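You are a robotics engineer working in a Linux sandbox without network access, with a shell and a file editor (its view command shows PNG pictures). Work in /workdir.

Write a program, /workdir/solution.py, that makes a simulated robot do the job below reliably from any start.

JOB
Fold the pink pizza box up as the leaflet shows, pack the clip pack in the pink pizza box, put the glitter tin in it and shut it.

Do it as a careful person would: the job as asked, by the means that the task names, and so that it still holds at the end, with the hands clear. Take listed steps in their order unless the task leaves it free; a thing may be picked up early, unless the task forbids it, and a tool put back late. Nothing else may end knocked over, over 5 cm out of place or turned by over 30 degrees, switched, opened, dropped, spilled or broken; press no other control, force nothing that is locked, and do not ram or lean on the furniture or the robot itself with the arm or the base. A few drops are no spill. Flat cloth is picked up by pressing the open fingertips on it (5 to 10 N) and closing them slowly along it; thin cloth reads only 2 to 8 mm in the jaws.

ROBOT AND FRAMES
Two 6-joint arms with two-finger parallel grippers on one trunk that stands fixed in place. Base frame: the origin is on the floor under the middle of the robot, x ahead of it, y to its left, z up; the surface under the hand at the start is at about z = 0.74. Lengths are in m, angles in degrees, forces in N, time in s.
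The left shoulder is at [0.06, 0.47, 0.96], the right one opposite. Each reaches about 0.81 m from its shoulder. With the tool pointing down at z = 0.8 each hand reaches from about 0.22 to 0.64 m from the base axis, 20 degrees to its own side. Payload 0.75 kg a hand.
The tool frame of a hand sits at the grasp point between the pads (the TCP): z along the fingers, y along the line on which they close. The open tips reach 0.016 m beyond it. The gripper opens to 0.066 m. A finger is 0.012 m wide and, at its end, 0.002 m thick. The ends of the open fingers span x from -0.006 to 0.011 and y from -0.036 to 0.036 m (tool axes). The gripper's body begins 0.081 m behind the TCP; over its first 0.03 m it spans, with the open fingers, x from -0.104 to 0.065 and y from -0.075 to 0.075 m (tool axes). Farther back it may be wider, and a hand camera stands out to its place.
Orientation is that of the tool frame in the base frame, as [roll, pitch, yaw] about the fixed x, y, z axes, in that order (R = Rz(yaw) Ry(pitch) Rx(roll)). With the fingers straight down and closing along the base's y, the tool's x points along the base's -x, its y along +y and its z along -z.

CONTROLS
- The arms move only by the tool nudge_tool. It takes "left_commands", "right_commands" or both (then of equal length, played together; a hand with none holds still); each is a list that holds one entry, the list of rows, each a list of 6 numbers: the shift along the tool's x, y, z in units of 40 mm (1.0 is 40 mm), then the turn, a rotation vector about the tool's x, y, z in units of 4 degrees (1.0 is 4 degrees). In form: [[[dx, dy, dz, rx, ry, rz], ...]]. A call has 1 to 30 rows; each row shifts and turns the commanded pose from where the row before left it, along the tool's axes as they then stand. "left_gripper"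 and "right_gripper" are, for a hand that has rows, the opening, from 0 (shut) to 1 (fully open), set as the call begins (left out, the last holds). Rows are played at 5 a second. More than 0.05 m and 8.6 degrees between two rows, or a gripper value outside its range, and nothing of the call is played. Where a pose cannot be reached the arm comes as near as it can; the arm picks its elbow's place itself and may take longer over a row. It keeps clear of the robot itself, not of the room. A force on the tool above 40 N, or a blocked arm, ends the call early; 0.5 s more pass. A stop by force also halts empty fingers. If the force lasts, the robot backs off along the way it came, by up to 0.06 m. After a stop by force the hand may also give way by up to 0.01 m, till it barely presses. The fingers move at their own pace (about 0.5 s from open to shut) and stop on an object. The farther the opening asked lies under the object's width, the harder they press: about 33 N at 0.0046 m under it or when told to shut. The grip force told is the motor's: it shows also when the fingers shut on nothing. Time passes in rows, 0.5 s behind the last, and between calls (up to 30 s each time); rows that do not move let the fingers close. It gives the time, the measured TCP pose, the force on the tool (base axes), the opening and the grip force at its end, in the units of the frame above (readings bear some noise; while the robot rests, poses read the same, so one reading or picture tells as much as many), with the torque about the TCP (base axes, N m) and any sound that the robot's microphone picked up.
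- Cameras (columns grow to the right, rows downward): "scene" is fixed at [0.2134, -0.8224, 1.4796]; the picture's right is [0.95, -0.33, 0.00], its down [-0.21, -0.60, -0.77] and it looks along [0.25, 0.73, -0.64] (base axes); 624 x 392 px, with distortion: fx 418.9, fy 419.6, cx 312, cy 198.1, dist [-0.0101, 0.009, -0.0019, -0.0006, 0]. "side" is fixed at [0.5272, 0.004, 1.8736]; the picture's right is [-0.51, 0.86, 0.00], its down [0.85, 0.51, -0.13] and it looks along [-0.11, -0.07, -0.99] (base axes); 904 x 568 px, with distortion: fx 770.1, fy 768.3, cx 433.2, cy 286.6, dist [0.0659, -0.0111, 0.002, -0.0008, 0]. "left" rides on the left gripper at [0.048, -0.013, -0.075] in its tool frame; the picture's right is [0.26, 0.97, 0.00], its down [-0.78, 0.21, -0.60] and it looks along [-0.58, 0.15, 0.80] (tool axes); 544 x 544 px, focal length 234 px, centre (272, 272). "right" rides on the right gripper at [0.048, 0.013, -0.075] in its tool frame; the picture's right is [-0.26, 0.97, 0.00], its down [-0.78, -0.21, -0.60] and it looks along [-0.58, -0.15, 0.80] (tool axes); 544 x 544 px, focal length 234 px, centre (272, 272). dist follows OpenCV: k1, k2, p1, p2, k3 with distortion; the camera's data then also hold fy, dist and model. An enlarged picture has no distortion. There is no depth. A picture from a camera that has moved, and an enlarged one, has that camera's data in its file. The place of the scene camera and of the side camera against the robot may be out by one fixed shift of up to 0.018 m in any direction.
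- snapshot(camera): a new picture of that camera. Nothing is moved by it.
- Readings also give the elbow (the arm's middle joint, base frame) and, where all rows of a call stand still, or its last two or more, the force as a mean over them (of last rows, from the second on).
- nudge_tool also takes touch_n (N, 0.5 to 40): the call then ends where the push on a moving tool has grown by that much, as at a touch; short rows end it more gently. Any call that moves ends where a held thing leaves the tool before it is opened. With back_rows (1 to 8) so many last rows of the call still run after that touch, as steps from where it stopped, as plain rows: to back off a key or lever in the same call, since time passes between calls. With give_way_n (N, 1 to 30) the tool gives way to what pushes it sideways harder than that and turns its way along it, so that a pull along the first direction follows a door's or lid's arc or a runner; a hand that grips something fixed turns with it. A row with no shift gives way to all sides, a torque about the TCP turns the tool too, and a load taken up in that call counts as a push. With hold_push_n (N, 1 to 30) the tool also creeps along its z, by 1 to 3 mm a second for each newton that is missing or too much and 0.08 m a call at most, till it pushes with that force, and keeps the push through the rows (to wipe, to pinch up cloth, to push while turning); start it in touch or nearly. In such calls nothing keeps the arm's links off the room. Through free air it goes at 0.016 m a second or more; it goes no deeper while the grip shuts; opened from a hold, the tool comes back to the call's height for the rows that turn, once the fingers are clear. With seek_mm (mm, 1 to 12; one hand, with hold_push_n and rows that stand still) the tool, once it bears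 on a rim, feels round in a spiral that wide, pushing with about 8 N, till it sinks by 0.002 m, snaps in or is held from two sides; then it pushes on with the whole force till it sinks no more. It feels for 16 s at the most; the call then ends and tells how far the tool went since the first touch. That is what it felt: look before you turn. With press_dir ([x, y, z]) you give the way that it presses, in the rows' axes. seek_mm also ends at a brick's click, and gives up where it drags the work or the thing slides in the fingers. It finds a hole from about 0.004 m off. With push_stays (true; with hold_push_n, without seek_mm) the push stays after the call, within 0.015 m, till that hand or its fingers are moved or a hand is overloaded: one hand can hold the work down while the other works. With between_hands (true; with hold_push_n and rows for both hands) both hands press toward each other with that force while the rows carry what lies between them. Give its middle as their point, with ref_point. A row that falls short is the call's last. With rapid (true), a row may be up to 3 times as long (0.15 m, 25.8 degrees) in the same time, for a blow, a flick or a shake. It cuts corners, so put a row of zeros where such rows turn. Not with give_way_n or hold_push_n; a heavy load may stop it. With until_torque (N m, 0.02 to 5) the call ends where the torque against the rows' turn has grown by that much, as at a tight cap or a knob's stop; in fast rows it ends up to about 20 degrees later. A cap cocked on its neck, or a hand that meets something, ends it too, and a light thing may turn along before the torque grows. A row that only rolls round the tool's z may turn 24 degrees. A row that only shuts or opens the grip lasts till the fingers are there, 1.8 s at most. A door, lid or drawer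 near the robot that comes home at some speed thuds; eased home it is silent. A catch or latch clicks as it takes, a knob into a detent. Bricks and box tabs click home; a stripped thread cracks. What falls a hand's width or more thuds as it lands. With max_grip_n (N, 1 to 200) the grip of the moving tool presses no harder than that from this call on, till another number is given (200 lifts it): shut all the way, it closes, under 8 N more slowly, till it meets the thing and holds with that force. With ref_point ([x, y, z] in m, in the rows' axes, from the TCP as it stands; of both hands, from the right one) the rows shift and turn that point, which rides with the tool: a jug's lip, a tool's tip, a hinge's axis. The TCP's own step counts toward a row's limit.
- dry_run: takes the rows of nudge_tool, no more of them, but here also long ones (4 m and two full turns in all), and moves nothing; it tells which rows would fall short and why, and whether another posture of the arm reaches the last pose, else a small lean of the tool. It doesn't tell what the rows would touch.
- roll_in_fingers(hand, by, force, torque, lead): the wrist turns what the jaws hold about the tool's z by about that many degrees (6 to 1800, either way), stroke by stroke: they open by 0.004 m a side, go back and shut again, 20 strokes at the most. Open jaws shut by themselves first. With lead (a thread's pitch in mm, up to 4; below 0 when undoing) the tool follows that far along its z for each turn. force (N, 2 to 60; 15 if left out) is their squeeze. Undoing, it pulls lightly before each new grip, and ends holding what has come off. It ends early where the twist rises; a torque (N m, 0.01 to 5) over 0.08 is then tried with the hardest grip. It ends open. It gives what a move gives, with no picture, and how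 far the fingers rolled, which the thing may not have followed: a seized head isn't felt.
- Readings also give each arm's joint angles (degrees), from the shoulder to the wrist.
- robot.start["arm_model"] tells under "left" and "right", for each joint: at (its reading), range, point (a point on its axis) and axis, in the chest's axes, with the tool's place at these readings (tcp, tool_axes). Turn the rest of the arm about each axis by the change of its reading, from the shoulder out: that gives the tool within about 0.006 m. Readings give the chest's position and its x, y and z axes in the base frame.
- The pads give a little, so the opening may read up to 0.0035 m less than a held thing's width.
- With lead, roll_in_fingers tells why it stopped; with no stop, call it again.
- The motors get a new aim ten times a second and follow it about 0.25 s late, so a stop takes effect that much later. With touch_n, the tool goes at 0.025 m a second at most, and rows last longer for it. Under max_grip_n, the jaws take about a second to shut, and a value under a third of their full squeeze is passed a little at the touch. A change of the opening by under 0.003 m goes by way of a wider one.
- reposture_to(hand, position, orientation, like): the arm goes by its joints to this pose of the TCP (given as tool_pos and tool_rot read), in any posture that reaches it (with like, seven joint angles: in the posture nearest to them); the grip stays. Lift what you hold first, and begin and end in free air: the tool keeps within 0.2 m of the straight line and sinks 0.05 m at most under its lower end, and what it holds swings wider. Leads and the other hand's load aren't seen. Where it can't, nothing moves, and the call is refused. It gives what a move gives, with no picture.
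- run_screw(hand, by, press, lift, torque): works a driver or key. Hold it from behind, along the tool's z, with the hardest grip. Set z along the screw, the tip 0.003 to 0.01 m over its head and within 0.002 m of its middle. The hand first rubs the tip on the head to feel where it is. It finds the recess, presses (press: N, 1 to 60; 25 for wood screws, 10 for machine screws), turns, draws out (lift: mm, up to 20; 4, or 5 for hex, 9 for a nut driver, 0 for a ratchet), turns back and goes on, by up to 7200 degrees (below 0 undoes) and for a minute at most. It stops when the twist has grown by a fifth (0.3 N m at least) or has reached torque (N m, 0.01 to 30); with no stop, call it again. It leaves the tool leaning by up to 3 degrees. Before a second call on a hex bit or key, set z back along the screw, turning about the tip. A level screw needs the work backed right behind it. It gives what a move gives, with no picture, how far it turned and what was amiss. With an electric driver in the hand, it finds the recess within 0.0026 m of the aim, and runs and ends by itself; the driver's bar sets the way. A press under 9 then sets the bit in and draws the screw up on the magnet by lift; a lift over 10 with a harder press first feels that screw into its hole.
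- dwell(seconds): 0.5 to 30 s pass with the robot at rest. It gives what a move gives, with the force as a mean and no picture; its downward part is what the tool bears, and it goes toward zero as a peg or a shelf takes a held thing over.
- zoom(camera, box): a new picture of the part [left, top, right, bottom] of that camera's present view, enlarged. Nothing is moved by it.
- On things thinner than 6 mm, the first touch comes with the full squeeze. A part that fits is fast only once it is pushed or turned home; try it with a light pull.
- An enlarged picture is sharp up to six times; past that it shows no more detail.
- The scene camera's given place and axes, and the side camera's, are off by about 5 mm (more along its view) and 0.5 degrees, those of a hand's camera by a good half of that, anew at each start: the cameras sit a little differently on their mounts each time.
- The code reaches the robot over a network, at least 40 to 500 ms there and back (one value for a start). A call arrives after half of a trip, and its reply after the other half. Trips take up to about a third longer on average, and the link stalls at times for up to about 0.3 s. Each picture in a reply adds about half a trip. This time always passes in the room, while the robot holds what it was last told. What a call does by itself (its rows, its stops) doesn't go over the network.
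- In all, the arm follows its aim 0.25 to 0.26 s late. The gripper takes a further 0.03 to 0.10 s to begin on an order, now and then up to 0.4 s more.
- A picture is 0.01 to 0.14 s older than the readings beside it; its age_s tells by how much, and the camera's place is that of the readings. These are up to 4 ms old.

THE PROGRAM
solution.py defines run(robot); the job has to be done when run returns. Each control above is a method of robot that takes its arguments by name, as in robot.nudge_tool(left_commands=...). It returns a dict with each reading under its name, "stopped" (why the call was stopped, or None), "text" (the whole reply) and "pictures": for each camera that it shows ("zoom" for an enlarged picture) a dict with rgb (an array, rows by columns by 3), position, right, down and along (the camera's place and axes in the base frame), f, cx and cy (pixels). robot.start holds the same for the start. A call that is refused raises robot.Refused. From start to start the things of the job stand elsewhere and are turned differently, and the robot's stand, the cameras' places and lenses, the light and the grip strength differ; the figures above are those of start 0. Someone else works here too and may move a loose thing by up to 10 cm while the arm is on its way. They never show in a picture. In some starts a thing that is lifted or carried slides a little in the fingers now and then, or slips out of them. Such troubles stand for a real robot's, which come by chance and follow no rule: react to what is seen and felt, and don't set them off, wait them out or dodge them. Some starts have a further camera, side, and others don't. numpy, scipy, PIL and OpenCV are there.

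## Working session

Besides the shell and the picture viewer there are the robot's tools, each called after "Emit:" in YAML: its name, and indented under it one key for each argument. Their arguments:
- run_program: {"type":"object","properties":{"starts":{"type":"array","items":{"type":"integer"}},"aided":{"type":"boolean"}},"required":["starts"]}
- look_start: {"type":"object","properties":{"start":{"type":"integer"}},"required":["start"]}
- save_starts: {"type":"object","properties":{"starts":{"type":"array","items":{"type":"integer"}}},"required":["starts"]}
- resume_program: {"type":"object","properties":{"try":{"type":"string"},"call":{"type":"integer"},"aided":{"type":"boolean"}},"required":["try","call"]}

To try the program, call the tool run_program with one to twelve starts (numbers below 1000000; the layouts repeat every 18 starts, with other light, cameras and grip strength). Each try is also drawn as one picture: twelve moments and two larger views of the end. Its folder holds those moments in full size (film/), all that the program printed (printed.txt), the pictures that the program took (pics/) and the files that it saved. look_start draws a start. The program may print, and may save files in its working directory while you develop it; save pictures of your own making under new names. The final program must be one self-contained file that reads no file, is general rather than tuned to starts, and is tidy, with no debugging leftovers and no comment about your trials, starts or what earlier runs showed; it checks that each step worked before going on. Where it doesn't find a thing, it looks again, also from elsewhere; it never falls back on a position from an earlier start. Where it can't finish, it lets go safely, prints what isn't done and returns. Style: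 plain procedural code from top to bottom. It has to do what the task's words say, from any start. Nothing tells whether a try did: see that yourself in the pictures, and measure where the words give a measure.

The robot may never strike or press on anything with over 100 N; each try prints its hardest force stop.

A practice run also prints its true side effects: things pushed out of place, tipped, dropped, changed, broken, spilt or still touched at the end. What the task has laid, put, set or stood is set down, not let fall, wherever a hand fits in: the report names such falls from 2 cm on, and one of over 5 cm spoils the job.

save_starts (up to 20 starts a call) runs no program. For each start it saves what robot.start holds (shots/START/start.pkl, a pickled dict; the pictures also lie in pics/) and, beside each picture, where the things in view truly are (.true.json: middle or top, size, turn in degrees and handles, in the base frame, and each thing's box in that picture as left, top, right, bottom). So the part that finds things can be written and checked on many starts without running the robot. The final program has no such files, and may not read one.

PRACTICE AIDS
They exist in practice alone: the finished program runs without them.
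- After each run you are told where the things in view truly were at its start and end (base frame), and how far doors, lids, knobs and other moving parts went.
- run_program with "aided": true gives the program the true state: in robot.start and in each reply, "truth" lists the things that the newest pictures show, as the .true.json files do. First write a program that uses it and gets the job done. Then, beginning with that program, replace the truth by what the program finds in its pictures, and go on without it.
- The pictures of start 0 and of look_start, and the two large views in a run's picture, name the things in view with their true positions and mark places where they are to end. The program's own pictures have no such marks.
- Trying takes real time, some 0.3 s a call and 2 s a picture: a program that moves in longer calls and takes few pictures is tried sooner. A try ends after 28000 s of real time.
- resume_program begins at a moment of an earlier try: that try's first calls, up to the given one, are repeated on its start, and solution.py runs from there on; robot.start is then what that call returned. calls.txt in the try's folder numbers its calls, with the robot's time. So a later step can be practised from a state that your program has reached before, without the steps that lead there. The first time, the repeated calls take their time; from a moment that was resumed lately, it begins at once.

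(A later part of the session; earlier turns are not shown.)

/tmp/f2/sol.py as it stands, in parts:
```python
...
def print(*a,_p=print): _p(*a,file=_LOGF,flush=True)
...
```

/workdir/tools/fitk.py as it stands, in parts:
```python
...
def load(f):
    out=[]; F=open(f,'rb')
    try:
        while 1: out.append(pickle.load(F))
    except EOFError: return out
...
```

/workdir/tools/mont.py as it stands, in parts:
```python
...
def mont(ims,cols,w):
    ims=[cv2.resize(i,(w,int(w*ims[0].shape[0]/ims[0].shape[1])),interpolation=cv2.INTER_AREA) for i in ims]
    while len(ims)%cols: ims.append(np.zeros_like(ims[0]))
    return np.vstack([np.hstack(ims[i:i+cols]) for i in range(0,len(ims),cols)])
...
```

```bash
cd /workdir && ls runs | tail -30 && ls runs/*034*start17* 2>/dev/null | head -30; d=$(ls -d runs/*034*17* | head -1); echo $d; find $d -name log.txt | xargs cat | cut -c1-170 | head -230
```

```text
030_start5
030_start6
031_start0
031_start1
031_start15
031_start17
031_start2
031_start5
031_start6
032_start0
032_start1
032_start15
032_start17
032_start2
032_start5
032_start6
033_start0
033_start1
033_start15
033_start17
033_start2
033_start5
033_start6
034_start0
034_start1
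034_start15
034_start17
034_start2
034_start5
034_start6
calls.txt
cp_back_ears.pkl
cp_back_up.pkl
cp_begin.pkl
cp_first_side.pkl
cp_front_ears.pkl
cp_front_roll.pkl
cp_front_up.pkl
cp_goods.pkl
cp_second_side.pkl
cp_shut.pkl
cp_wings.pkl
film
film.png
log.txt
pics
printed.txt
servo.pkl
snap005.pkl
snap006.pkl
snap009.pkl
snap010.pkl
snap013.pkl
snap014.pkl
snap017.pkl
snap018.pkl
snap021.pkl
snap022.pkl
snap025.pkl
snap026.pkl
runs/034_start17
left off [-0.7 -0.  -0.1  1.3  1.6  1.8] mount [ 2.2 -1.4 -2.2] [ 0.1  0.  -0. ] foot [3.2 0.3 0.1] [-0.1  0.1  0. ] chi 0.43
right off [-0.1 -0.2  0.3  0.1 -0.7 -1.2] mount [ 4.5  3.1 -1.2] [ 0.  -0.2 -0. ] foot [-1.3  0.7 -0.1] [-0.1 -0.1 -0. ] chi 0.58
CP begin 26
hold    t44 l 1,185,6 e1,0,-0 F1,-2,20 w65.7  B391,-77,-1 
caught  t51 r 122,-60,2 e1,-0,-1 F15,4,30 w58.8  B391,-77,0 
first (8, 12, 0.003) F21 z1.7 G6 t53 r 114,-60,19 e-1,0,-1 F9,-0,35 w55.3 far=43 B390,-77,-1 
SEEN    t57 far=17 B389,-77,-1 
a66 w53 P21 t64 r 114,-61,19 e5,-1,-1 F11,6,16 w44.9 far=64 B388,-77,-1 
SEEN    t67 far=31 B385,-78,-2 
a141 w10 P20 t76 r 96,-61,9 e8,-1,3 F8,4,25 w2.3 far=134 B386,-78,-2 
SEEN    t80 far=71 B383,-78,-3 
a167 w12 P21 t89 r 77,-61,15 e15,-1,9 F11,5,27 w9.2 far=146 fbe=-18.7 ffe=-18.5 B384,-78,-2 
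SEEN    t93 far=83 fbe=-6.3 ffe=-5.9 B380,-79,-3 
CP first_side 70
grasp   t100 r 101,-34,30 e-0,1,-2 F-3,-2,2 w1.8 far=89 B379,-76,-3 
towed   t105 far=83 B405,-186,-5 
hold    t111 l 1,184,7 e1,-1,0 F-4,4,24 w65.8  B405,-187,-5 
caught  t117 r -121,-62,1 e-0,-2,-1 F-12,-3,20 w58.6  B404,-187,-5 
first (8, 12, 0.003) F19 z1.4 G6 t119 r -112,-62,18 e3,-2,-2 F-11,-4,26 w55.3 near=42 B407,-187,-4 
SEEN    t123 near=16 B407,-187,-4 
a65 w53 P17 t129 r -117,-62,18 e-8,-2,-1 F-8,-5,23 w43.0 near=60 B407,-187,-4 
SEEN    t133 near=29 B411,-186,-4 
a83 w47 P20 t139 r -110,-62,17 e-7,-2,-1 F-8,-4,25 w37.4 near=81 B411,-186,-4 
CUT stopped in row 1 (right hand): the held thing left the tool; the commanded pose  [] ease_off 636
lost    t140 l -0,185,7 e0,0,0 F-4,4,7 w65.9 near=86 B411,-186,-4 
again   t141 l -0,185,7 e2,1,0 F4,-4,16 w65.7  B411,-186,-3 
SEEN    t144 near=44 B413,-185,-3 
a147 w13 P18 t153 r -91,-61,8 e-10,-1,1 F-9,-5,31 w5.4 near=136 nbe=-1.9 nfe=-1.9 B413,-185,-3 
SEEN    t157 near=73 B422,-182,-1 
CUT stopped in row 2 (right hand): the force on the tool passed its limit at 41 N (t [] stroke 656
lost    t167 l -2,185,7 e0,0,0 F-3,3,6 w65.4 near=152 nbe=-43.1 nfe=-43.0 B420,-183,-2 
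again   t168 l -1,185,7 e5,4,-0 F-4,8,26 w65.4  B420,-183,-2 
a148 w24 P24 t168 r -76,-60,14 e-1,0,2 F-3,-3,13 w6.6  B420,-183,-2 
CUT stopped in row 2 (right hand): the force on the tool passed its limit at 43 N (t [] ease_off 639
lost    t170 l 2,187,7 e0,0,0 F-1,2,6 w65.4 near=126 nbe=-28.4 nfe=-28.4 B428,-181,0 
again   t171 l 2,187,7 e9,6,0 F5,0,18 w65.9  B428,-182,0 
SEEN    t174 near=88 B431,-181,0 
CP second_side 137
grasp   t184 r -100,-35,31 e2,0,-1 F-1,-1,1 w1.9 near=89 B430,-180,1 
towed   t186  B404,-190,-4 
nfe     t193 l -81,65,25 e-1,0,-3 F-3,5,1 w0.2 nfe=172 B404,-191,-4 
grasp   t207 r 101,-34,31 e-0,1,-1 F-2,-1,1 w2.1 far=89 nfe=89 B404,-191,-4 
towed   t209 near=88 B335,-200,-1 
easiest left fold_ear 79 -0.03 room 51 ease 0.64
ffe     t218 l 87,62,25 e3,3,-1 F-3,5,1 w0.0 ffe=166 B335,-201,-1 
seen    t224 ffe=85 B334,-201,-1 
CP front_ears 172
lifted  t228 r 93,-33,76 e-1,-0,-3 F3,2,-2 w2.1  B332,-200,0 z27 tilt11 
under   t230 l 43,204,12 e3,4,-3 F-2,5,1 w0.2  B334,-205,0 z26 tilt11 
set     t232 r 102,-34,30 e-0,-1,-2 F-3,-1,17 w2.1 front=11 inner=5.4 top=6.2 B334,-203,0 
raised  t235 l 41,117,88 e1,1,-2 F-3,4,2 w0.2 ffe=89 front=80 inner=6.5 top=7.5 B335,-203,0 
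hold    t251 r 0,-45,7 e0,0,0 F-3,-3,20 w65.9 far=83 ffe=85 front=36 inner=1.3 top=1.2 B335,-105,1 
seen    t253  B335,-105,1 
CP front_up 195
r5      t259 l 2,108,68 e2,2,-1 F-2,5,5 w49.7 ffe=92 front=91 inner=13 nfe=96 top=20 B335,-105,1 
r       t260 l 2,100,61 e2,-0,1 F-0,3,5 w50.0 ffe=94 top=35 B335,-105,1 
r       t261 l 2,97,56 e2,-2,2 F-0,1,6 w50.5 ffe=96 top=48 B335,-105,1 
r       t262 l 0,97,53 e0,-2,1 F2,-3,9 w28.9 ffe=97 inner=9.6 nfe=90 top=58 B335,-105,1 
r       t264 l 0,98,36 e0,-2,0 F-2,3,15 w29.0 far=92 ffe=94 front=89 inner=18 near=90 nfe=91 top=98 B335,-105,1 
r       t265 l -3,91,35 e-3,-3,-1 F-2,4,5 w40.1 ffe=92 front=91 B335,-105,1 
r       t267 l -3,91,29 e-3,-3,1 F-1,4,8 w34.7 inner=33 B335,-105,1 
CUT stopped in row 2 (left hand): the held thing left the tool; the commanded pose i [] roll_front 858
lost    t268 r 1,-45,7 e0,0,0 F-1,-1,4 w65.8 far=90 ffe=90 inner=34 nfe=90 B336,-104,1 
again   t269 r 0,-46,7 e1,-0,0 F3,4,9 w65.9 inner=36 B335,-106,1 
r       t269 l -2,92,31 e-1,0,0 F-1,3,1 w30.0  B335,-106,1 
shut    t270 l 2,95,29 e2,-2,18 F-11,20,28 w17.6 inner=58 B337,-108,0 
rock7   t272 l 2,95,30 e2,-4,17 F-4,7,18 w16.9  B337,-108,0 
rock-5  t273 l 2,95,28 e2,-5,17 F-7,13,24 w18.7  B337,-109,0 
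rock10  t275 l 2,96,28 e2,-3,14 F-3,7,16 w16.5 front=89 inner=63 top=96 B337,-109,0 
rock-6  t276 l 2,95,26 e2,-5,15 F-5,9,22 w18.8 far=89 front=90 inner=69 top=90 B337,-109,0 
rock12  t278 l 2,97,25 e2,-2,11 F-3,6,15 w13.9 front=89 inner=90 near=89 top=78 B337,-109,0 
rock-8  t280 l 2,97,23 e2,-4,12 F-4,9,20 w15.9 ffe=91 front=91 inner=94 nfe=92 top=74 B337,-109,0 
rock14  t282 l 2,97,21 e2,-3,7 F4,-5,7 w12.9 ffe=90 inner=108 nfe=90 top=71 B337,-109,0 
rock-9  t284 l 3,100,19 e3,-2,8 F-5,11,17 w9.9 inner=99 top=81 B337,-109,0 heard: click, click
rock14  t287 l 1,99,17 e1,-4,4 F3,-9,1 w13.6 front=89 B335,-107,1 
rock-10 t289 l 1,102,15 e1,0,4 F-6,13,13 w10.9 front=90 inner=98 top=83 B336,-108,0 
down    t290 l -2,102,6 e-2,-1,-5 F4,-9,3 w9.5  B335,-108,0 
level   t291 l -2,102,6 e-2,-2,-6 F4,-8,-2 w8.5  B335,-107,1 
seen    t297 inner=96 B335,-107,1 
CP front_roll 228
grasp   t307 l -1,104,28 e-1,1,-2 F-0,0,3 w8.3  B334,-107,1 
fbe     t318 r 78,-77,28 e3,-3,1 F-3,-3,1 w0.0 fbe=163 B365,-100,0 
seen    t319 fbe=84 B365,-100,0 
nbe     t332 r -84,-72,26 e-2,1,-1 F-1,-2,1 w0.1 nbe=171 B404,-100,-4 
seen    t334 nbe=89 B404,-100,-4 
CP back_ears 251
caught  t347 r 114,-271,2 e1,-1,-1 F15,1,27 w51.6  B365,-97,1 
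first (8, 12, 0.003) F20 z2.1 G0 t349 r 100,-271,13 e-7,-1,-5 F-2,-3,36 w34.9  B364,-97,0 
SEEN    t352  B363,-98,0 
caught  t358 r 112,-270,2 e-1,-0,-1 F8,-1,27 w52.9  B362,-97,0 
CUT stopped in row 6 (right hand): the force on the tool passed its limit at 44 N (t [] first_stroke 626
lost    t360 l -0,104,28 e0,0,0 F-0,1,-0 w8.3 fw=17 B362,-97,0 
again   t361 l 0,102,27 e-2,2,-3 F-6,8,17 w8.3  B362,-98,0 
first (10, 10, 0.003) F20 z2.2 G0 t361 r 107,-270,17 e1,-0,1 F1,1,1 w50.4  B362,-98,0 
SEEN    t365  B363,-98,0 
a75 w48 P16 t372 r 100,-274,17 e3,-4,-2 F9,-1,17 w40.6 fw=53 B360,-99,-2 
SEEN    t376 fw=29 B359,-98,-3 
CUT stopped in row 2 (right hand): the held thing left the tool; the commanded pose  [] stroke 656
lost    t385 l 1,103,27 e0,0,0 F-1,2,1 w8.6 fw=123 B356,-99,-4 
again   t386 l 1,103,27 e-1,1,-3 F2,-4,2 w8.6  B356,-99,-4 
a123 w22 P19 t386 r 84,-271,8 e0,0,0 F-0,1,4 w3.8  B356,-99,-4 
SEEN    t390 fw=68 B357,-99,-3 
a176 w4 P16 t400 r 60,-270,9 e6,0,5 F2,-1,25 w0.1 fw=172 B358,-99,-2 
SEEN    t405 fw=94 B358,-99,-2 
caught  t413 r -2,-374,2 e-2,1,-1 F0,-10,18 w51.6  B359,-99,-1 
first (8, 12, 0.003) F22 z1.4 G5 t415 r -1,-366,17 e-1,4,-1 F-4,-9,27 w47.7 flap=45 B360,-97,-2 
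SEEN    t418 flap=18 B361,-97,-1 
a77 w47 P23 t424 r 0,-364,17 e0,-7,-1 F2,-5,23 w39.1 flap=72 B361,-97,-1 
SEEN    t429 flap=35 B362,-96,-1 
a153 w12 P21 t437 r -2,-345,7 e-2,-8,1 F-3,-6,26 w7.2 flap=147 B362,-97,-1 
SEEN    t442 flap=80 B364,-96,-1 
caught  t454 r -113,-271,2 e-0,-1,-1 F-10,-2,15 w49.2  B408,-106,0 
first (8, 12, 0.003) F17 z1.8 G0 t457 r -100,-271,14 e7,-1,-3 F-9,-1,17 w40.0  B409,-105,1 
SEEN    t462  B410,-105,1 
caught  t466 r -114,-271,1 e-1,-1,-1 F-9,-2,17 w49.3 top=84 B410,-105,1 
first (10, 10, 0.003) F17 z1.7 G0 t469 r -104,-271,14 e3,-1,-3 F-8,-1,17 w40.0  B410,-105,1 
SEEN    t473  B411,-104,2 
caught  t478 r -116,-270,2 e-2,-0,-1 F0,-0,19 w44.1  B411,-104,1 
first (12, None, 0.009) F16 z1.6 G0 t481 r -108,-271,12 e1,-1,-5 F0,1,16 w31.1  B411,-104,1 
SEEN    t486  B413,-103,2 
caught  t491 r -113,-272,1 e-1,-2,-1 F-10,-2,17 w50.0 nw=1.2 B412,-103,2 
first (8, 12, 0.003) F16 z1.9 G6 t493 r -104,-272,16 e3,-2,-2 F-12,-2,25 w46.7 nw=43 B414,-103,2 
SEEN    t497 nw=16 B415,-102,3 
a74 w48 P25 t503 r -101,-270,18 e-6,-0,-0 F-7,-2,28 w41.1 nw=73 B414,-103,2 
CUT stopped in row 1 (right hand): the force on the tool passed its limit at 42 N (t [] ease_off 636
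lost    t504 l 2,105,26 e0,0,0 F-2,1,5 w8.5 nw=33 B417,-102,3 
again   t505 l 2,104,27 e1,2,-3 F3,-4,3 w8.5  B417,-102,3 
SEEN    t508  B417,-102,3 
a152 w12 P18 t518 r -85,-272,7 e-9,-2,1 F-8,-2,28 w6.3 nw=146 B416,-102,3 
SEEN    t523 nw=80 B419,-101,3 
a177 w4 P22 t533 r -65,-270,6 e-12,-0,2 F-14,-3,34 w5.6 nw=170 B417,-101,3 
CUT stopped in row 2 (right hand): the force on the tool passed its limit at 40 N (t [] ease_off 639
lost    t536 l 2,105,29 e0,0,0 F-2,4,0 w8.6 nw=127 B422,-99,4 
again   t537 l 2,105,27 e5,5,-3 F1,2,-1 w8.6 nw=130 B422,-99,4 
SEEN    t540 nw=97 B421,-99,4 
CP wings 420
tipped  t550 l 0,117,25 e-3,1,-4 F3,-3,-1 w8.6 lid=-1.7 B379,-90,-3 z46 tilt26 
under   t553 r -1,-314,58 e-1,0,-1 F2,0,-2 w0.0  B379,-90,-3 z47 tilt26 
set     t556 l 3,103,27 e0,0,-3 F0,0,13 w8.6 back=12 lid=11 B382,-105,-3 z3 tilt1 
upright t562 r 4,-104,73 e4,-5,-1 F-0,-6,-0 w0.0 back=91 fbe=90 lid=17 nbe=90 B382,-105,-3 
seen    t567 r -0,-286,248 e-1,-1,-2 F-1,0,-2 w0.0 lid=0.9 nbe=88 B382,-105,-3 
CP back_up 436
take    t581 l 45,391,12 e-2,1,-2 F-0,-0,1 w48.3 back=25 front=89 inner=95 B385,-90,-1 
put     t588 l -44,15,11 e-2,0,1 F-1,2,6 w48.3 fbe=84 B385,-91,-1 
take    t597 l -67,340,12 e-1,0,-2 F0,0,3 w51.1  B384,-90,-1 
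put     t604 l 41,34,12 e-1,-1,2 F-4,4,6 w51.1  B384,-90,-1 
CP goods 457
{'near': 88.9, 'front': 89.4, 'near front ear': 89.6, 'back': 24.799999999999994, 'top': 84.2, 'near back ear': 88.4, 'far': 89.0, 'inner': 94.9, 'far front ear': 89.6, '
hold    t614 l 1,115,5 e1,-0,1 F-7,8,13 w64.8  B384,-90,-1 
lid     t621 r 3,-118,76 e3,-2,2 F-1,-2,-1 w0.0 back=82 fbe=89 lid=5.1 B384,-88,0 
lid     t622 r 2,-101,75 e2,-2,1 F-0,-4,1 w0.0 back=90 fbe=90 lid=14 nbe=90 B384,-87,0 
lid     t623 r 3,-94,73 e3,-3,1 F-1,-5,3 w0.0 lid=27 B384,-86,0 
lid     t624 r 3,-89,70 e3,-5,-2 F0,-4,0 w0.0 lid=39 B384,-86,0 
lid     t625 r 1,-68,76 e1,-3,-3 F2,-4,-1 w0.0 lid=52 nbe=91 B384,-84,0 
lid     t627 r 0,-38,85 e0,-3,-2 F-2,-2,2 w0.0 lid=62 B385,-84,1 
lid     t628 r 0,-1,91 e0,-2,-3 F-2,-3,2 w0.0 lid=68 B385,-84,1 
lid     t629 r -0,35,95 e-0,-1,-3 F-2,-3,1 w0.0 lid=72 B385,-85,1 
guide   t633 l 2,95,69 e2,4,-3 F-2,4,1 w0.2 flap=111 B384,-86,1 
in      t634 r 1,39,69 e1,-3,-3 F-1,-2,2 w0.0 back=88 flap=91 lid=86 B385,-94,0 
press   t637 r 2,47,50 e2,-6,-7 F-4,-7,14 w0.0 back=91 flap=89 lid=91 B387,-90,1 
free    t640 r 1,53,117 e1,-0,-3 F0,1,-2 w0.0 back=88 B387,-90,1 
seen    t640  B387,-90,1 
end     t640  B387,-90,1 
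CP shut 489
```

View /workdir/runs/034_start17/film.png

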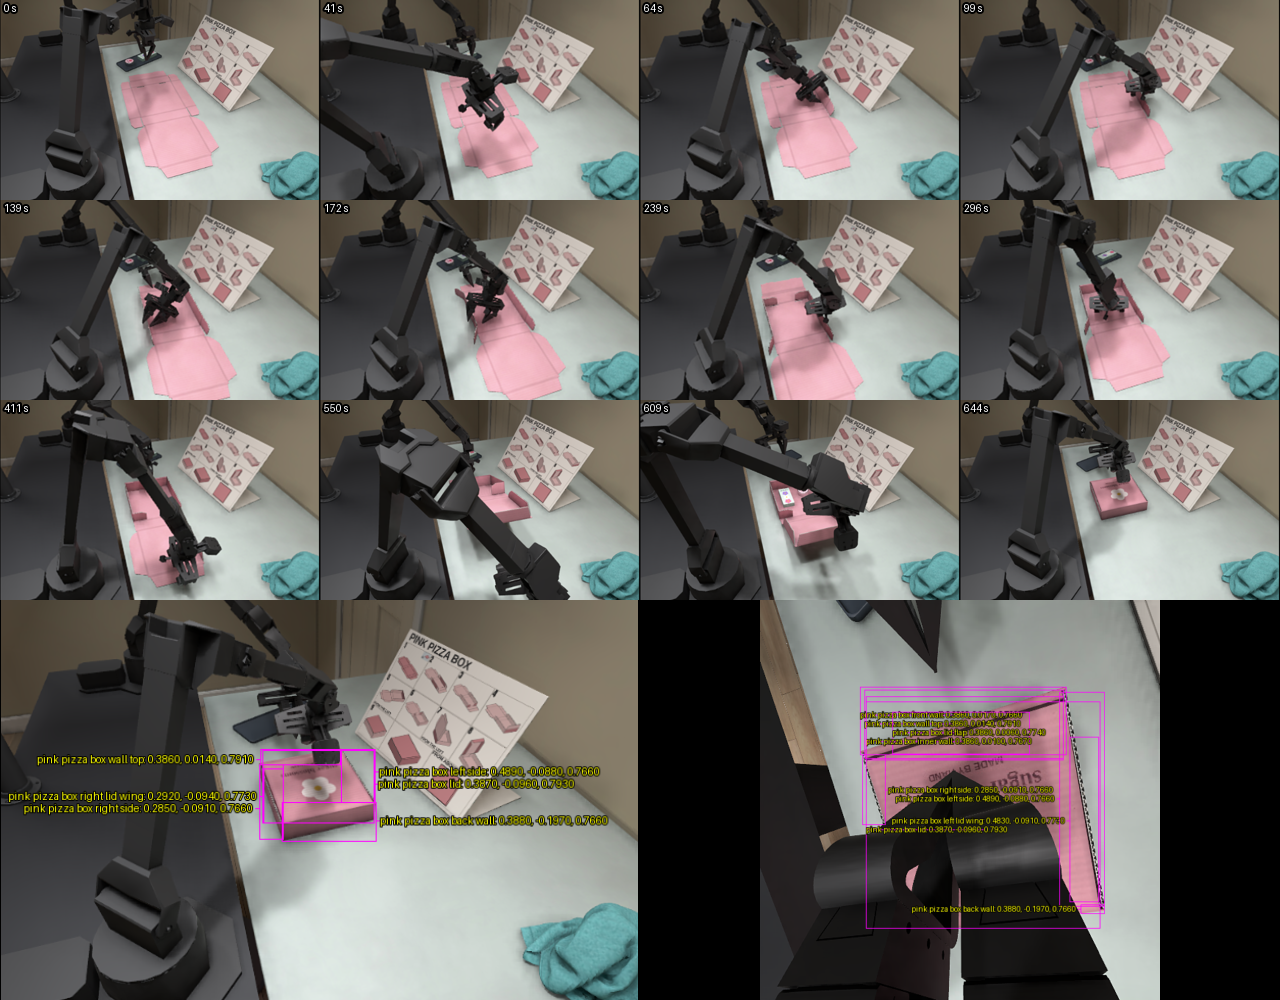

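```bash
cd /workdir && cat runs/034_start17/printed.txt | cut -c1-300; sed -n 1,200p tools/sim.py | cut -c1-260 | tail -62; nproc; python3 -c "import scipy,numpy,cv2;print(scipy.__version__,numpy.__version__,cv2.__version__)"
```

```text
        M=s.d.body('base').xmat.reshape(3,3); return np.r_[s.d.qpos[:2]+ERR[:2],np.arctan2(M[1,0],M[0,0])],{k:np.degrees(s.d.qpos[i]) for k,i in s.hq.items()}
    def q(s,h): return s.d.qpos[s.qa[h]]+S['ARM'][h]['at']
    def sag(s,h,q):
        p,_,axes,points=S['chain'](h,q); w=np.zeros(6)
        for mass,c,j in((.8,(points[1]+points[2])/2,2),(.7,(points[2]+points[4])/2,3),(.9,.65*points[4]+.35*p,3)): w[1:j]+=S['cross'](axes,c-points)[1:j,2]*mass*-9.8
        return np.radians(.13)*w
    def force(s,h):
        p,_,axes,points=S['chain'](h,s.q(h)); i=7*HANDS.index(h)
        return -np.linalg.lstsq(np.vstack([S['cross'](axes,p-points).T,axes.T]).T,s.d.actuator_force[i:i+6]-.07*K*s.d.qvel[np.array(s.qa[h])-1],rcond=1e-3)[0][:3]
    def run(s,paths,T,dt=.2):
        m,d=s.m,s.d; P={h:np.array([q+s.sag(h,q)-S['ARM'][h]['at'] for q in p]) for h,p in paths.items()}
        for k in range(int(T/.01)):
            t=k*.01
            for i,h in enumerate(HANDS):
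                if h in P:
                    x=np.clip((t-.17)/dt,0,len(P[h])-1-1e-9); j=int(x); d.ctrl[7*i:7*i+6]=P[h][j]+(P[h][j+1]-P[h][j])*(x-j)
                if t>.07: d.ctrl[7*i+6]+=np.clip(s.grip[h]-d.ctrl[7*i+6],-1,1).clip(*(np.array([-1,1])*(.00066 if m.actuator_forcerange[7*i+6,1]>65 else .00033)))
            mujoco.mj_step(m,d,5); a=d.qpos[s.ha]; r=m.qpos_spring[s.ha]; s.top=np.maximum(s.top,np.maximum(r,.58*(a-.244))); m.qpos_spring[s.ha]=np.minimum(np.maximum(np.maximum(r,.58*(a-.244)),np.minimum(s.top,a-.35)),a+E_('REV',.3))
            r=m.qpos_spring[s.ha]; m.jnt_stiffness[s.hj]=s.k0*.244/np.maximum(.244,np.abs(a-r) if E_('SAT',0) else np.maximum(np.abs(a-r),.244+r*.42/.58))
            if k%10==0:
                f=np.zeros(6)
                for i in range(d.ncon):
                    g=[m.geom(x).name or m.body(m.geom_bodyid[x]).name for x in d.contact[i].geom]
                    if any('body' in x for x in g) or all(x[:4] in('left','righ') for x in g): s.hits.setdefault(' x '.join(g),round(d.time))
                a=s.state()[1]
                if not s.locked and max(abs(a['front']-90),abs(a['front']+a['top']+a['inner']-270))<3.5: s.lock(); s.hits['click']=round(d.time)
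                if k%20==0: s.film.append((d.time,d.qpos.copy()))
    def rep(s):
        r=dict(s.start); r.update(stopped=None,text='',time=s.d.time); s.calls+=1; pose,a=s.state(); LONG={v:k for k,v in S['SHORT'].items()}; M=s.d.body('base').xmat.reshape(3,3)
        r['truth']=[dict(name='pink pizza box',centre=[*pose[:2],s.d.qpos[2]+.0015],yaw=np.degrees(pose[2])+180,tilt=int(np.degrees(np.arccos(min(1,M[2,2])))))]+[dict(name='pink pizza box '+LONG[k],now=v) for k,v in a.items()]
        for h in HANDS:
            q=s.q(h); p,M=S['chain'](h,q)[:2]
            r[h+'_tool_pos']=p-M@S['TIP']; r[h+'_tool_rot']=Rotation.from_matrix(M).as_euler('xyz',degrees=True); r[h+'_joint angles']=np.insert(np.degrees(q),2,0); r[h+'_gripper_width']=2*s.d.joint(h+'f1').qpos[0]; r[h+'_force']=s.force(h)
        return r
    def reposture_to(s,hand,position,orientation,like):
        q=np.radians(np.delete(like,2))
        if E_('TELE',1):
            i=7*HANDS.index(hand); s.d.qpos[s.qa[hand]]=s.d.ctrl[i:i+6]=q+s.sag(hand,q)-S['ARM'][hand]['at']; s.d.time+=.6+np.abs(q-s.cmd[hand]).max()+.7; s.cmd[hand]=q; mujoco.mj_forward(s.m,s.d); return s.rep()
        T=.6+np.abs(q-s.cmd[hand]).max(); u=np.linspace(0,1,20); s.run({hand:[s.cmd[hand]+(q-s.cmd[hand])*x*x*(3-2*x) for x in u]},T+.7,T/19); s.cmd[hand]=q; return s.rep()
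    def nudge_tool(s,**k):
        paths={}
        for i,h in enumerate(HANDS):
            if h+'_commands' in k:
                a=np.array(k[h+'_commands'][0]); assert (np.linalg.norm(a[:,:3],axis=1)*.04).max()<.05 and (np.linalg.norm(a[:,3:],axis=1)*4).max()<8.6
                q=s.cmd[h]; p,M=S['chain'](h,q)[:2]; p=p-M@S['TIP']; paths[h]=[q]
                for row in a:
                    p=p+M@row[:3]*.04; M=M@S['turn'](np.radians(row[3:]*4)); q,miss=S['solve_joints'](h,(p+M@S['TIP'],M),q); paths[h].append(q)
                    if abs(q[4])<.06: s.hits['singular '+h]=round(s.d.time)
                s.cmd[h]=q
                if h+'_gripper' in k: s.grip[h]=k[h+'_gripper']*.033; s.d.ctrl[7*i+6]=np.clip(s.d.ctrl[7*i+6],s.d.joint(h+'f1').qpos[0]-.002,1)
                if 'max_grip_n' in k: g=2*min(33,k['max_grip_n']); s.m.actuator_forcerange[7*i+6]=[-g,66 if g>65 else 65]
        s.run(paths,len(a)*.2+.7); return s.rep()
    def dwell(s,seconds): s.run({},seconds); return s.rep()
    def snapshot(s,camera): return {'pictures':{camera:s.start['pictures'][camera]}}
    def zoom(s,camera,box): return {'pictures':{'zoom':s.start['pictures'][camera]}}
if __name__=='__main__':
    r=R(); t=time.time()
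    try: S['run'](r)
    except Exception: traceback.print_exc(limit=-3)
    mujoco.mj_saveModel(r.m,'m.mjb'); pickle.dump(r.film,open('film.pkl','wb'))
    print(''.join(l[:int(E_('W',150))].rstrip()+'\n' for l in open('log.txt')),'sim t=%.0f calls=%d real %.0fs'%(r.d.time,r.calls,time.time()-t),r.hits)
    print(' end',' '.join('%s=%.0f'%(S['ab'](k),v) for k,v in r.state()[1].items() if abs(v)>2))
2
1.16.1 2.3.5 4.12.0
```

```bash
cd /workdir && cat runs/03[34]*/log.txt | grep CUT | sed -E 's/stopped in row [0-9]+ //; s/at [0-9]+ N.*\[\]//; s/; the comm.*\[\]//; s/ [0-9]+$//' | sort | uniq -c | sort -rn; grep -h easiest runs/034*/log.txt | awk '{print $2,$3,$5,$7,$9}' | sort | head -40; sed -n '/CP front_up/,$p' runs/034_start1/log.txt | cut -c1-150 | head -42
```

```text
     11 CUT (right hand): the force on the tool passed its limit  stroke
      8 CUT (right hand): the held thing left the tool stroke
      8 CUT (right hand): the held thing left the tool ease_off
      7 CUT (right hand): the force on the tool passed its limit  first_stroke
      7 CUT (right hand): the force on the tool passed its limit  ease_off
      7 CUT (left hand): the held thing left the tool roll_front
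      7 CUT (left hand): the force on the tool passed its limit  seat_tabs
      3 CUT (left hand): the held thing left the tool move
      3 CUT (left hand): the force on the tool passed its limit  roll_front
      2 CUT (right hand): the held thing left the tool move
      1 CUT (right hand): the force on the tool passed its limit  roll_front
      1 CUT (right hand): the force on the tool passed its limit  rise
      1 CUT (left hand): the held thing left the tool seat_tabs
      1 CUT (left hand): the force on the tool passed its limit  stroke
      1 CUT (left hand): the arm was blocked rise
      1 CUT  ["right hand out of reach, approached as far as the arm can: row 5 (row 5: the arm can't take that pose from this posture; short by 0.005 m and 5.0 degrees)"] stroke
      1 CUT  ["right hand out of reach, approached as far as the arm can: row 1 (row 1: the arm can't take that pose from this posture; short by 0.007 m and 2.0 degrees)"] ease_off
left fold_ear -0.03 51 0.64
left fold_ear -0.09 51 0.58
left fold_ear -0.13 51 0.54
left fold_ear -0.22 50 0.45
left fold_ear 0.00 50 0.67
left fold_ear 0.07 51 0.74
left fold_ear 0.17 51 0.84
left roll_front 0.25 4 1.00
left roll_front 0.30 4 1.00
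right stroke_tool -0.07 22 0.38
CP front_up 212
r5      t298 l 1,109,68 e1,2,-0 F-1,5,5 w49.9 far=81 ffe=109 front=93 inner=12 nfe=113 top=15 B336,-106,0 
r       t300 l 0,99,62 e0,-1,2 F-1,3,8 w50.4 top=31 B336,-106,0 
r       t301 l 1,97,57 e1,-2,2 F-1,2,6 w50.4 nfe=112 top=45 B336,-106,0 
r       t302 l 0,96,55 e0,-3,3 F1,-2,10 w29.7 ffe=99 front=92 nfe=99 top=51 B336,-106,0 
r       t304 l -1,98,31 e-1,-1,-5 F1,-1,6 w31.9 far=87 ffe=89 front=87 inner=64 near=87 nfe=89 top=73 B336,-106,0 
r       t306 l -4,93,32 e-4,-1,-3 F-1,2,4 w39.8 inner=58 top=69 B336,-106,0 
r       t307 l -4,92,25 e-3,-2,-3 F-2,4,3 w34.5 inner=66 top=76 B336,-106,0 
r       t309 l -2,93,20 e-2,-1,2 F1,-2,0 w28.6 ffe=91 front=89 inner=71 nfe=91 top=79 B336,-106,0 
shut    t311 l 2,101,19 e2,4,8 F-9,17,16 w8.6 far=88 front=90 inner=111 top=69 B338,-109,0 
rock7   t312 l 2,100,19 e2,-4,6 F5,-9,2 w9.6 inner=112 top=68 B338,-109,0 
rock-5  t314 l 1,101,18 e1,-2,6 F-3,9,10 w8.5 inner=108 near=88 top=72 B338,-108,0 
down    t315 l 1,101,15 e1,-2,4 F2,-4,10 w9.3  B338,-108,0 
level   t316 l 1,101,15 e1,-2,3 F5,-8,-1 w8.3  B338,-108,0 
seen    t322 far=83 ffe=83 front=51 inner=62 near=83 nfe=88 top=43 B338,-108,0 
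easiest left roll_front 4 0.30 room 4 ease 1.00
r5      t328 l 2,90,60 e2,3,-2 F-2,4,2 w62.1 ffe=88 front=80 inner=61 top=42 B338,-108,0 
r       t330 l 2,101,46 e2,2,-6 F1,0,4 w28.7 front=81 nfe=90 top=43 B339,-109,0 
r       t331 l -1,100,29 e-1,1,-7 F1,-3,7 w29.2 far=88 ffe=89 front=87 inner=91 near=88 top=58 B339,-109,0 
r       t333 l -5,93,30 e-5,-1,-6 F-2,2,2 w40.8 front=85 inner=78 top=54 B339,-109,0 
r       t335 l -5,92,23 e-5,-2,-5 F-2,3,1 w34.7 front=87 inner=87 top=58 B339,-109,0 
r       t336 l -3,93,17 e-3,-1,-0 F3,-6,1 w32.1 inner=90 top=60 B339,-109,0 
shut    t337 l -1,101,14 e-1,4,2 F-9,16,11 w8.8 front=90 inner=110 top=70 B339,-110,-1 
rock7   t339 l -1,101,13 e-1,-3,1 F6,-10,-1 w9.3  B339,-110,-1 
rock-5  t340 l -3,102,13 e-3,-1,1 F-7,11,7 w8.8  B339,-109,0 
down    t342 l -2,103,9 e-2,-1,-3 F-0,-2,10 w9.4 inner=109 top=72 B339,-109,0 
level   t343 l -2,103,9 e-2,-1,-3 F4,-7,-3 w8.1  B339,-109,0 
seen    t350 far=83 ffe=83 front=51 inner=64 near=83 nfe=88 top=43 B339,-109,0 
easiest left roll_front 4 0.25 room 4 ease 1.00
r5      t355 l 0,89,60 e0,1,-2 F-2,4,1 w62.3 ffe=88 front=83 inner=63 top=41 B339,-109,0 
r       t357 l 1,101,46 e1,2,-6 F0,1,4 w28.9 nfe=90 B340,-110,-1 
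r       t358 l -1,100,29 e-1,1,-6 F2,-3,7 w29.6 far=87 ffe=89 front=88 inner=92 near=87 top=56 B340,-110,-1 
r       t360 l -4,93,30 e-4,-1,-5 F-2,2,2 w40.4 front=85 inner=78 top=54 B340,-110,-1 
r       t361 l -5,92,24 e-5,-2,-4 F-2,3,2 w33.8 front=87 inner=90 top=55 B340,-110,-1 
r       t363 l -4,93,16 e-4,-2,-2 F1,-3,-0 w29.4 front=88 inner=91 top=61 B340,-110,-1 
shut    t364 l 0,101,14 e0,4,3 F-9,16,11 w8.5 front=90 inner=111 top=69 B341,-111,-1 
rock7   t366 l 0,101,14 e0,-3,1 F6,-10,-1 w9.1 inner=112 top=68 B341,-111,-1 
rock-5  t367 l -2,103,13 e-2,-1,2 F-7,7,5 w8.5 inner=110 top=70 B340,-110,0 
down    t368 l -1,102,12 e-1,-1,1 F0,-2,10 w9.3  B340,-110,0 
level   t369 l -1,103,12 e-1,-1,-0 F3,-6,-2 w8.6  B340,-110,0 
seen    t376 far=83 ffe=83 front=51 inner=66 near=83 nfe=88 top=43 B340,-110,0 
Traceback (most recent call last):
```

```bash
cd /workdir && python3 - <<'E'
import json,glob,numpy as np,os
for s in range(100,118):
    f=f'shots/{s}/pics/'
    T={}
    for g in glob.glob(f+'*.true.json'):
        for t in json.load(open(g))['things']: T[t['name']]=t
    print(s,s%18,' | '.join('%s %s y%.0f'%(k[:12],(np.array(t['centre'][:2])*1000).round().astype(int),t.get('yaw',0)) for k,t in T.items() if 'centre' in t and not k.startswith('pink pizza box ')))
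print([ (k,t.get('size')) for k,t in T.items() if not k.startswith('pink pizza box ')])
E
grep -h "heard" runs/034*/log.txt | cut -c1-160; sed -n 1,12p runs/034_start17/calls.txt | cut -c1-200
```

```text
100 10 pink pizza b [344 -58] y-166 | clip pack [417 264] y-103 | glitter tin [297 300] y-117 | goods tray [364 280] y-107
101 11 pink pizza b [ 309 -148] y-179 | clip pack [384 260] y-49 | glitter tin [284 185] y-63 | goods tray [340 227] y-53
102 12 pink pizza b [ 384 -129] y151 | clip pack [544 258] y-33 | glitter tin [469 159] y-47
103 13 pink pizza b [ 315 -177] y-169 | clip pack [421 137] y-143 | glitter tin [352 241] y-157 | goods tray [391 182] y-147
104 14 pink pizza b [344 -98] y172 | clip pack [412 201] y103 | glitter tin [535 221] y89 | goods tray [466 210] y99
105 15 pink pizza b [416 -99] y167 | clip pack [368 289] y97 | glitter tin [493 296] y83 | goods tray [423 292] y93
106 16 pink pizza b [259 -37] y179 | clip pack [476 238] y-119 | glitter tin [371 306] y-133 | goods tray [430 268] y-123
107 17 pink pizza b [391 -77] y179 | clip pack [440 299] y-63 | glitter tin [325 251] y-77 | goods tray [390 278] y-67
108 0 pink pizza b [438 -91] y-156 | clip pack [484 325] y-71 | glitter tin [364 292] y-85 | goods tray [431 310] y-75
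109 1 pink pizza b [ 286 -103] y168 | clip pack [366 236] y136 | glitter tin [459 320] y122 | goods tray [406 273] y132
110 2 pink pizza b [368 -97] y177 | clip pack [380 230] y-146 | glitter tin [318 339] y-160 | goods tray [353 278] y-150
111 3 pink pizza b [ 468 -133] y177 | clip pack [530 217] y76 | glitter tin [649 178] y62
112 4 pink pizza b [ 376 -162] y-160 | clip pack [384 262] y-2 | glitter tin [372 138] y-16 | goods tray [379 208] y-6
113 5 pink pizza b [ 357 -105] y-175 | clip pack [447 214] y115 | glitter tin [564 258] y101 | goods tray [499 234] y111
114 6 pink pizza b [311 -76] y-157 | clip pack [344 340] y58 | glitter tin [445 266] y44 | goods tray [388 307] y54
115 7 pink pizza b [ 302 -176] y-171 | clip pack [330 130] y-154 | glitter tin [283 246] y-168 | goods tray [309 181] y-158
116 8 pink pizza b [280 -71] y-169 | clip pack [404 321] y-70 | glitter tin [284 286] y-84 | goods tray [351 306] y-74 | box leaflet [638 -66] y-80
117 9 pink pizza b [ 342 -159] y161 | clip pack [538 189] y-101 | glitter tin [418 221] y-115 | goods tray [485 203] y-105
[('pink pizza box', [0.203, 0.213, 0.003]), ('clip pack', [0.05, 0.11, 0.02]), ('glitter tin', [0.053, 0.053, 0.021]), ('goods tray', [0.11, 0.26, 0.01])]
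down    t415 l 0,99,13 e0,-5,1 F5,-9,4 w9.7 inner=100 top=81 B337,-106,0 heard: click, click
rock-9  t284 l 3,100,19 e3,-2,8 F-5,11,17 w9.9 inner=99 top=81 B337,-109,0 heard: click, click
down    t331 l 1,98,19 e1,-6,8 F4,-8,9 w9.6 inner=101 top=80 B338,-111,0 heard: click, click
down    t335 l -1,100,13 e-1,-4,2 F3,-6,6 w10.0 inner=98 top=82 B339,-107,-1 heard: click, click
1 1.4 s reposture_to
2 2.9 s reposture_to
3 4.0 s reposture_to
4 4.9 s reposture_to
5 5.0 s snapshot
6 5.3 s snapshot
7 7.2 s reposture_to
8 8.9 s reposture_to
9 9.0 s snapshot
10 9.3 s snapshot
11 12.0 s reposture_to
12 14.4 s reposture_to
```

```bash
cd /workdir && for s in 0 1 2 5 6 15 17; do echo "== $s"; f=runs/034_start$s/log.txt; sed -n '1,/CP second_side/p' $f | grep -E '^a[0-9]|SEEN' | sed -E 's/ t[0-9]+ / /; s/r -?[0-9]+,.* w[0-9.]+ //; s/B[0-9,-]+//; s/ w[0-9]+ P[0-9]+//; s/.be=\S+ //; s/SEEN */>/' | tr -d '\n' | sed 's/  */ /g'; echo; sed -n '/CP front_up/,/^seen/p' $f | grep -E '^(r5|r |shut|rock|down|level|seen)' | sed -E 's/ +t[0-9]+ l -?[0-9]+,/ /; s/ e\S+ F\S+//; s/B[0-9,-]+//; s/inner/in/; s/front/fr/' | tr '\n' '|' | sed 's/  */ /g'; echo; done
```

```text
== 0
>near=17 a66 near=64 >near=33 a142 near=135 >near=72 a168 near=149 nfe=-32.1 >near=86 nfe=-23.0 >far=18 a18 >far=27 a27 >far=36 a144 far=131 >far=73 a169 far=145 ffe=-18.2 >far=85 ffe=-5.8 
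r5 109,65 w49.6 ffe=95 fr=91 in=13 nfe=99 top=19 |r 100,59 w50.1 far=84 ffe=96 nfe=100 top=36 |r 98,55 w50.2 top=49 |r 97,53 w29.6 ffe=93 fr=88 in=9.4 nfe=91 top=63 |r 98,39 w29.3 far=90 ffe=90 fr=85 in=20 near=90 top=92 |r 92,34 w39.5 fr=88 in=24 top=97 |r 91,29 w34.2 in=39 nfe=90 |r 92,30 w29.9 |shut 94,27 w19.5 fr=90 in=60 |rock7 96,28 w16.9 fr=89 in=64 top=95 |rock-5 94,27 w18.3 fr=90 in=71 near=89 top=89 |rock10 97,27 w10.7 far=88 in=107 top=70 |rock-6 98,26 w9.9 in=109 nfe=91 |rock12 97,25 w11.5 nfe=90 |rock-8 99,23 w9.3 top=72 |down 99,13 w9.7 in=100 top=81 heard: click, click|level 98,13 w8.7 |seen t425 |
== 1
>far=16 a66 far=62 >far=29 a83 far=94 >far=48 a101 >far=68 a165 far=145 ffe=-16.9 >far=83 ffe=-4.5 >near=16 a65 near=60 >near=30 a140 near=132 >near=71 a167 near=148 nfe=-25.6 >near=83 nfe=-9.7 
r5 109,68 w49.9 far=81 ffe=109 fr=93 in=12 nfe=113 top=15 |r 99,62 w50.4 top=31 |r 97,57 w50.4 nfe=112 top=45 |r 96,55 w29.7 ffe=99 fr=92 nfe=99 top=51 |r 98,31 w31.9 far=87 ffe=89 fr=87 in=64 near=87 nfe=89 top=73 |r 93,32 w39.8 in=58 top=69 |r 92,25 w34.5 in=66 top=76 |r 93,20 w28.6 ffe=91 fr=89 in=71 nfe=91 top=79 |shut 101,19 w8.6 far=88 fr=90 in=111 top=69 |rock7 100,19 w9.6 in=112 top=68 |rock-5 101,18 w8.5 in=108 near=88 top=72 |down 101,15 w9.3 |level 101,15 w8.3 |seen t322 far=83 ffe=83 fr=51 in=62 near=83 nfe=88 top=43 |
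== 2
>far=18 a67 far=67 >far=31 a141 far=132 >far=70 a166 far=146 ffe=-20.2 >far=83 ffe=-5.8 >near=16 a65 near=59 >near=29 a83 near=79 >near=40 a146 near=136 nfe=-1.3 >near=75 a130 >near=81 nfe=-1.5 a145 >near=89 nfe=-27.0 
r5 109,67 w50.0 ffe=92 fr=91 in=13 nfe=95 top=21 |r 101,60 w50.1 ffe=94 top=36 |r 98,56 w50.7 ffe=96 top=49 |r 97,54 w29.5 fr=89 in=10 nfe=90 top=58 |r 99,36 w29.1 far=91 ffe=93 in=21 near=90 top=98 |r 92,34 w40.2 ffe=91 fr=90 in=20 |r 91,29 w34.0 in=34 |r 92,26 w30.1 ffe=90 in=41 |shut 96,25 w20.0 in=58 |rock7 97,27 w18.4 in=60 |rock-5 96,25 w20.4 top=97 |rock10 98,26 w17.6 far=90 fr=89 in=64 |rock-6 96,24 w20.1 fr=90 in=70 top=90 |rock12 98,24 w16.8 fr=89 in=76 top=87 |rock-8 97,21 w19.6 far=89 ffe=91 fr=90 in=82 nfe=91 top=82 |rock14 100,20 w13.0 ffe=90 in=105 nfe=90 top=69 |rock-9 101,18 w12.6 ffe=91 in=107 nfe=91 |rock14 100,17 w13.2 ffe=90 fr=89 nfe=90 top=68 |rock-10 103,15 w11.0 fr=90 in=110 top=70 |down 102,12 w9.5 in=101 top=79 |level 102,12 w8.5 in=102 near=89 top=78 |seen t335 in=101 |
== 5
>far=18 a67 far=62 >far=30 a141 far=131 >far=70 a166 far=146 ffe=-21.0 >far=84 ffe=-6.8 >near=17 a66 near=63 >near=31 a141 near=132 >near=71 a167 near=148 nfe=-24.9 >near=82 a145 >near=90 nfe=-31.1 
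r5 109,65 w50.0 far=83 ffe=94 fr=91 in=13 nfe=98 top=23 |r 101,59 w50.5 top=38 |r 99,55 w50.5 ffe=97 top=51 |r 97,54 w29.5 ffe=98 in=9.8 nfe=91 top=59 |r 99,34 w29.6 far=92 ffe=93 fr=89 in=24 top=98 |r 92,33 w40.9 ffe=91 in=23 |r 92,29 w34.4 in=36 |r 94,31 w32.0 |shut 90,32 w16.6 in=61 |rock7 91,32 w15.1 far=90 fr=89 in=63 top=96 |rock-5 91,31 w16.9 |rock10 92,31 w15.2 in=68 top=93 |rock-6 91,29 w17.6 |rock12 92,29 w11.1 far=89 in=107 top=70 |rock-8 93,27 w10.3 fr=90 in=108 |rock14 93,26 w12.6 back=-1.2 in=107 top=68 z2 tilt1 |rock-9 96,24 w9.3 back=0.0 in=109 top=71 |down 98,19 w9.6 in=101 top=80 heard: click, click|level 98,19 w8.4 |seen t340 |
== 6
>far=18 a67 far=66 >far=32 a142 far=133 >far=71 a106 >far=75 a171 far=146 ffe=-19.3 >far=84 ffe=-6.1 >near=17 a66 near=60 >near=29 a83 near=86 >a145 near=134 >near=74 nfe=-1.3 a148 >near=82 a145 >near=91 nfe=-34.1 
r5 107,68 w50.2 ffe=91 fr=91 in=13 nfe=92 top=19 |r 99,61 w50.6 ffe=93 top=34 |r 97,56 w50.6 ffe=94 top=46 |r 96,53 w28.4 ffe=96 in=9.3 nfe=91 top=54 |r 97,35 w28.4 far=91 ffe=93 fr=89 in=17 nfe=90 top=98 |r 92,35 w39.6 |r 91,30 w34.4 in=31 |r 94,30 w30.9 |shut 92,30 w16.2 in=63 top=96 |rock7 92,31 w14.5 in=66 top=94 |rock-5 92,30 w16.0 in=69 top=91 |rock10 93,29 w12.8 far=89 in=90 top=78 |rock-6 92,27 w14.0 ffe=91 fr=90 in=94 top=74 |rock12 93,27 w11.5 ffe=90 in=108 top=68 |rock-8 95,25 w8.8 in=110 top=71 |down 100,13 w10.0 in=98 top=82 heard: click, click|level 101,13 w8.6 |seen t343 |
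== 15
>far=17 a66 far=63 >a141 far=124 >far=67 a164 far=142 ffe=-11.4 >far=82 ffe=0.8 a174 far=147 ffe=-22.8 >far=86 ffe=-8.4 >near=17 a66 near=61 >near=30 a141 near=132 >near=72 a147 >near=86 nfe=-14.1 
r5 108,67 w49.6 ffe=91 fr=91 in=13 nfe=91 top=19 |r 99,59 w50.1 top=36 |r 97,56 w50.2 ffe=93 top=48 |r 95,54 w29.2 in=9.7 top=56 |r 97,37 w29.6 far=90 ffe=90 fr=85 in=26 near=90 top=90 |r 92,33 w39.9 fr=88 nfe=90 top=96 |r 91,28 w34.5 in=38 |r 91,25 w29.8 |shut 95,24 w19.8 in=60 |rock7 97,26 w17.4 fr=89 in=64 |rock-5 95,24 w19.6 fr=90 in=70 top=90 |rock10 97,23 w16.7 fr=89 in=76 near=89 top=87 |rock-6 96,21 w18.6 far=89 fr=90 in=82 nfe=91 top=82 |rock12 99,21 w11.9 in=107 nfe=90 top=70 |rock-8 101,19 w10.6 in=110 top=68 |rock14 99,17 w13.6 in=109 top=70 |rock-9 102,15 w10.3 in=110 |rock14 99,14 w14.0 fr=89 in=107 top=68 |rock-10 103,11 w11.5 fr=90 top=73 |down 102,10 w9.5 in=104 top=77 |level 102,10 w8.5 in=105 top=76 |seen t378 in=103 |
== 17
>far=17 a66 far=64 >far=31 a141 far=134 >far=71 a167 far=146 ffe=-18.5 >far=83 ffe=-5.9 >near=16 a65 near=60 >near=29 a83 near=81 >near=44 a147 near=136 nfe=-1.9 >near=73 a148 >near=88 
r5 108,68 w49.7 ffe=92 fr=91 in=13 nfe=96 top=20 |r 100,61 w50.0 ffe=94 top=35 |r 97,56 w50.5 ffe=96 top=48 |r 97,53 w28.9 ffe=97 in=9.6 nfe=90 top=58 |r 98,36 w29.0 far=92 ffe=94 fr=89 in=18 near=90 nfe=91 top=98 |r 91,35 w40.1 ffe=92 fr=91 |r 91,29 w34.7 in=33 |r 92,31 w30.0 |shut 95,29 w17.6 in=58 |rock7 95,30 w16.9 |rock-5 95,28 w18.7 |rock10 96,28 w16.5 fr=89 in=63 top=96 |rock-6 95,26 w18.8 far=89 fr=90 in=69 top=90 |rock12 97,25 w13.9 fr=89 in=90 near=89 top=78 |rock-8 97,23 w15.9 ffe=91 fr=91 in=94 nfe=92 top=74 |rock14 97,21 w12.9 ffe=90 in=108 nfe=90 top=71 |rock-9 100,19 w9.9 in=99 top=81 heard: click, click|rock14 99,17 w13.6 fr=89 |rock-10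 102,15 w10.9 fr=90 in=98 top=83 |down 102,6 w9.5 |level 102,6 w8.5 |seen t297 in=96 |
```

```bash
cd /workdir && python3 - <<'E'
import cv2,sys,numpy as np
sys.path.insert(0,'tools'); from mont import mont
ims=[cv2.imread(f'shots/{s}/pics/000_{c}.png') for s,c in ((116,'left'),(116,'right'),(115,'left'),(103,'left'),(111,'left'),(106,'left'))]
cv2.imwrite('view/a.png',mont(ims,3,420))
E
grep -E "^[a-z].*(sound|heard)" -r runs/034_start17/log.txt | head -2; python3 - <<'E'
import pickle
d=pickle.load(open('/workdir/shots/116/start.pkl','rb')); print([k for k in d]); print({k:v for k,v in d['pictures']['left'].items() if k!='rgb'})
E
```

```text
rock-9  t284 l 3,100,19 e3,-2,8 F-5,11,17 w9.9 inner=99 top=81 B337,-109,0 heard: click, click
['stopped', 'text', 'time', 'left_tool_pos', 'left_tool_rot', 'left_force', 'left_ft_torque', 'left_gripper_width', 'left_grip_force', 'left_joint angles', 'left_elbow', 'right_tool_pos', 'right_tool_rot', 'right_force', 'right_ft_torque', 'right_gripper_width', 'right_grip_force', 'right_joint angles', 'right_elbow', 'chest position', 'chest axes', 'pictures', 'arm_model']
{'position': array([0.2755, 0.2507, 1.1357]), 'right': array([-0.2536,  0.9673,  0.0106]), 'down': array([0.7831, 0.1989, 0.5893]), 'along': array([ 0.5679,  0.1578, -0.8078]), 'f': 233.5, 'cx': 272.0, 'cy': 272.0, 'age_s': 0.035}
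```

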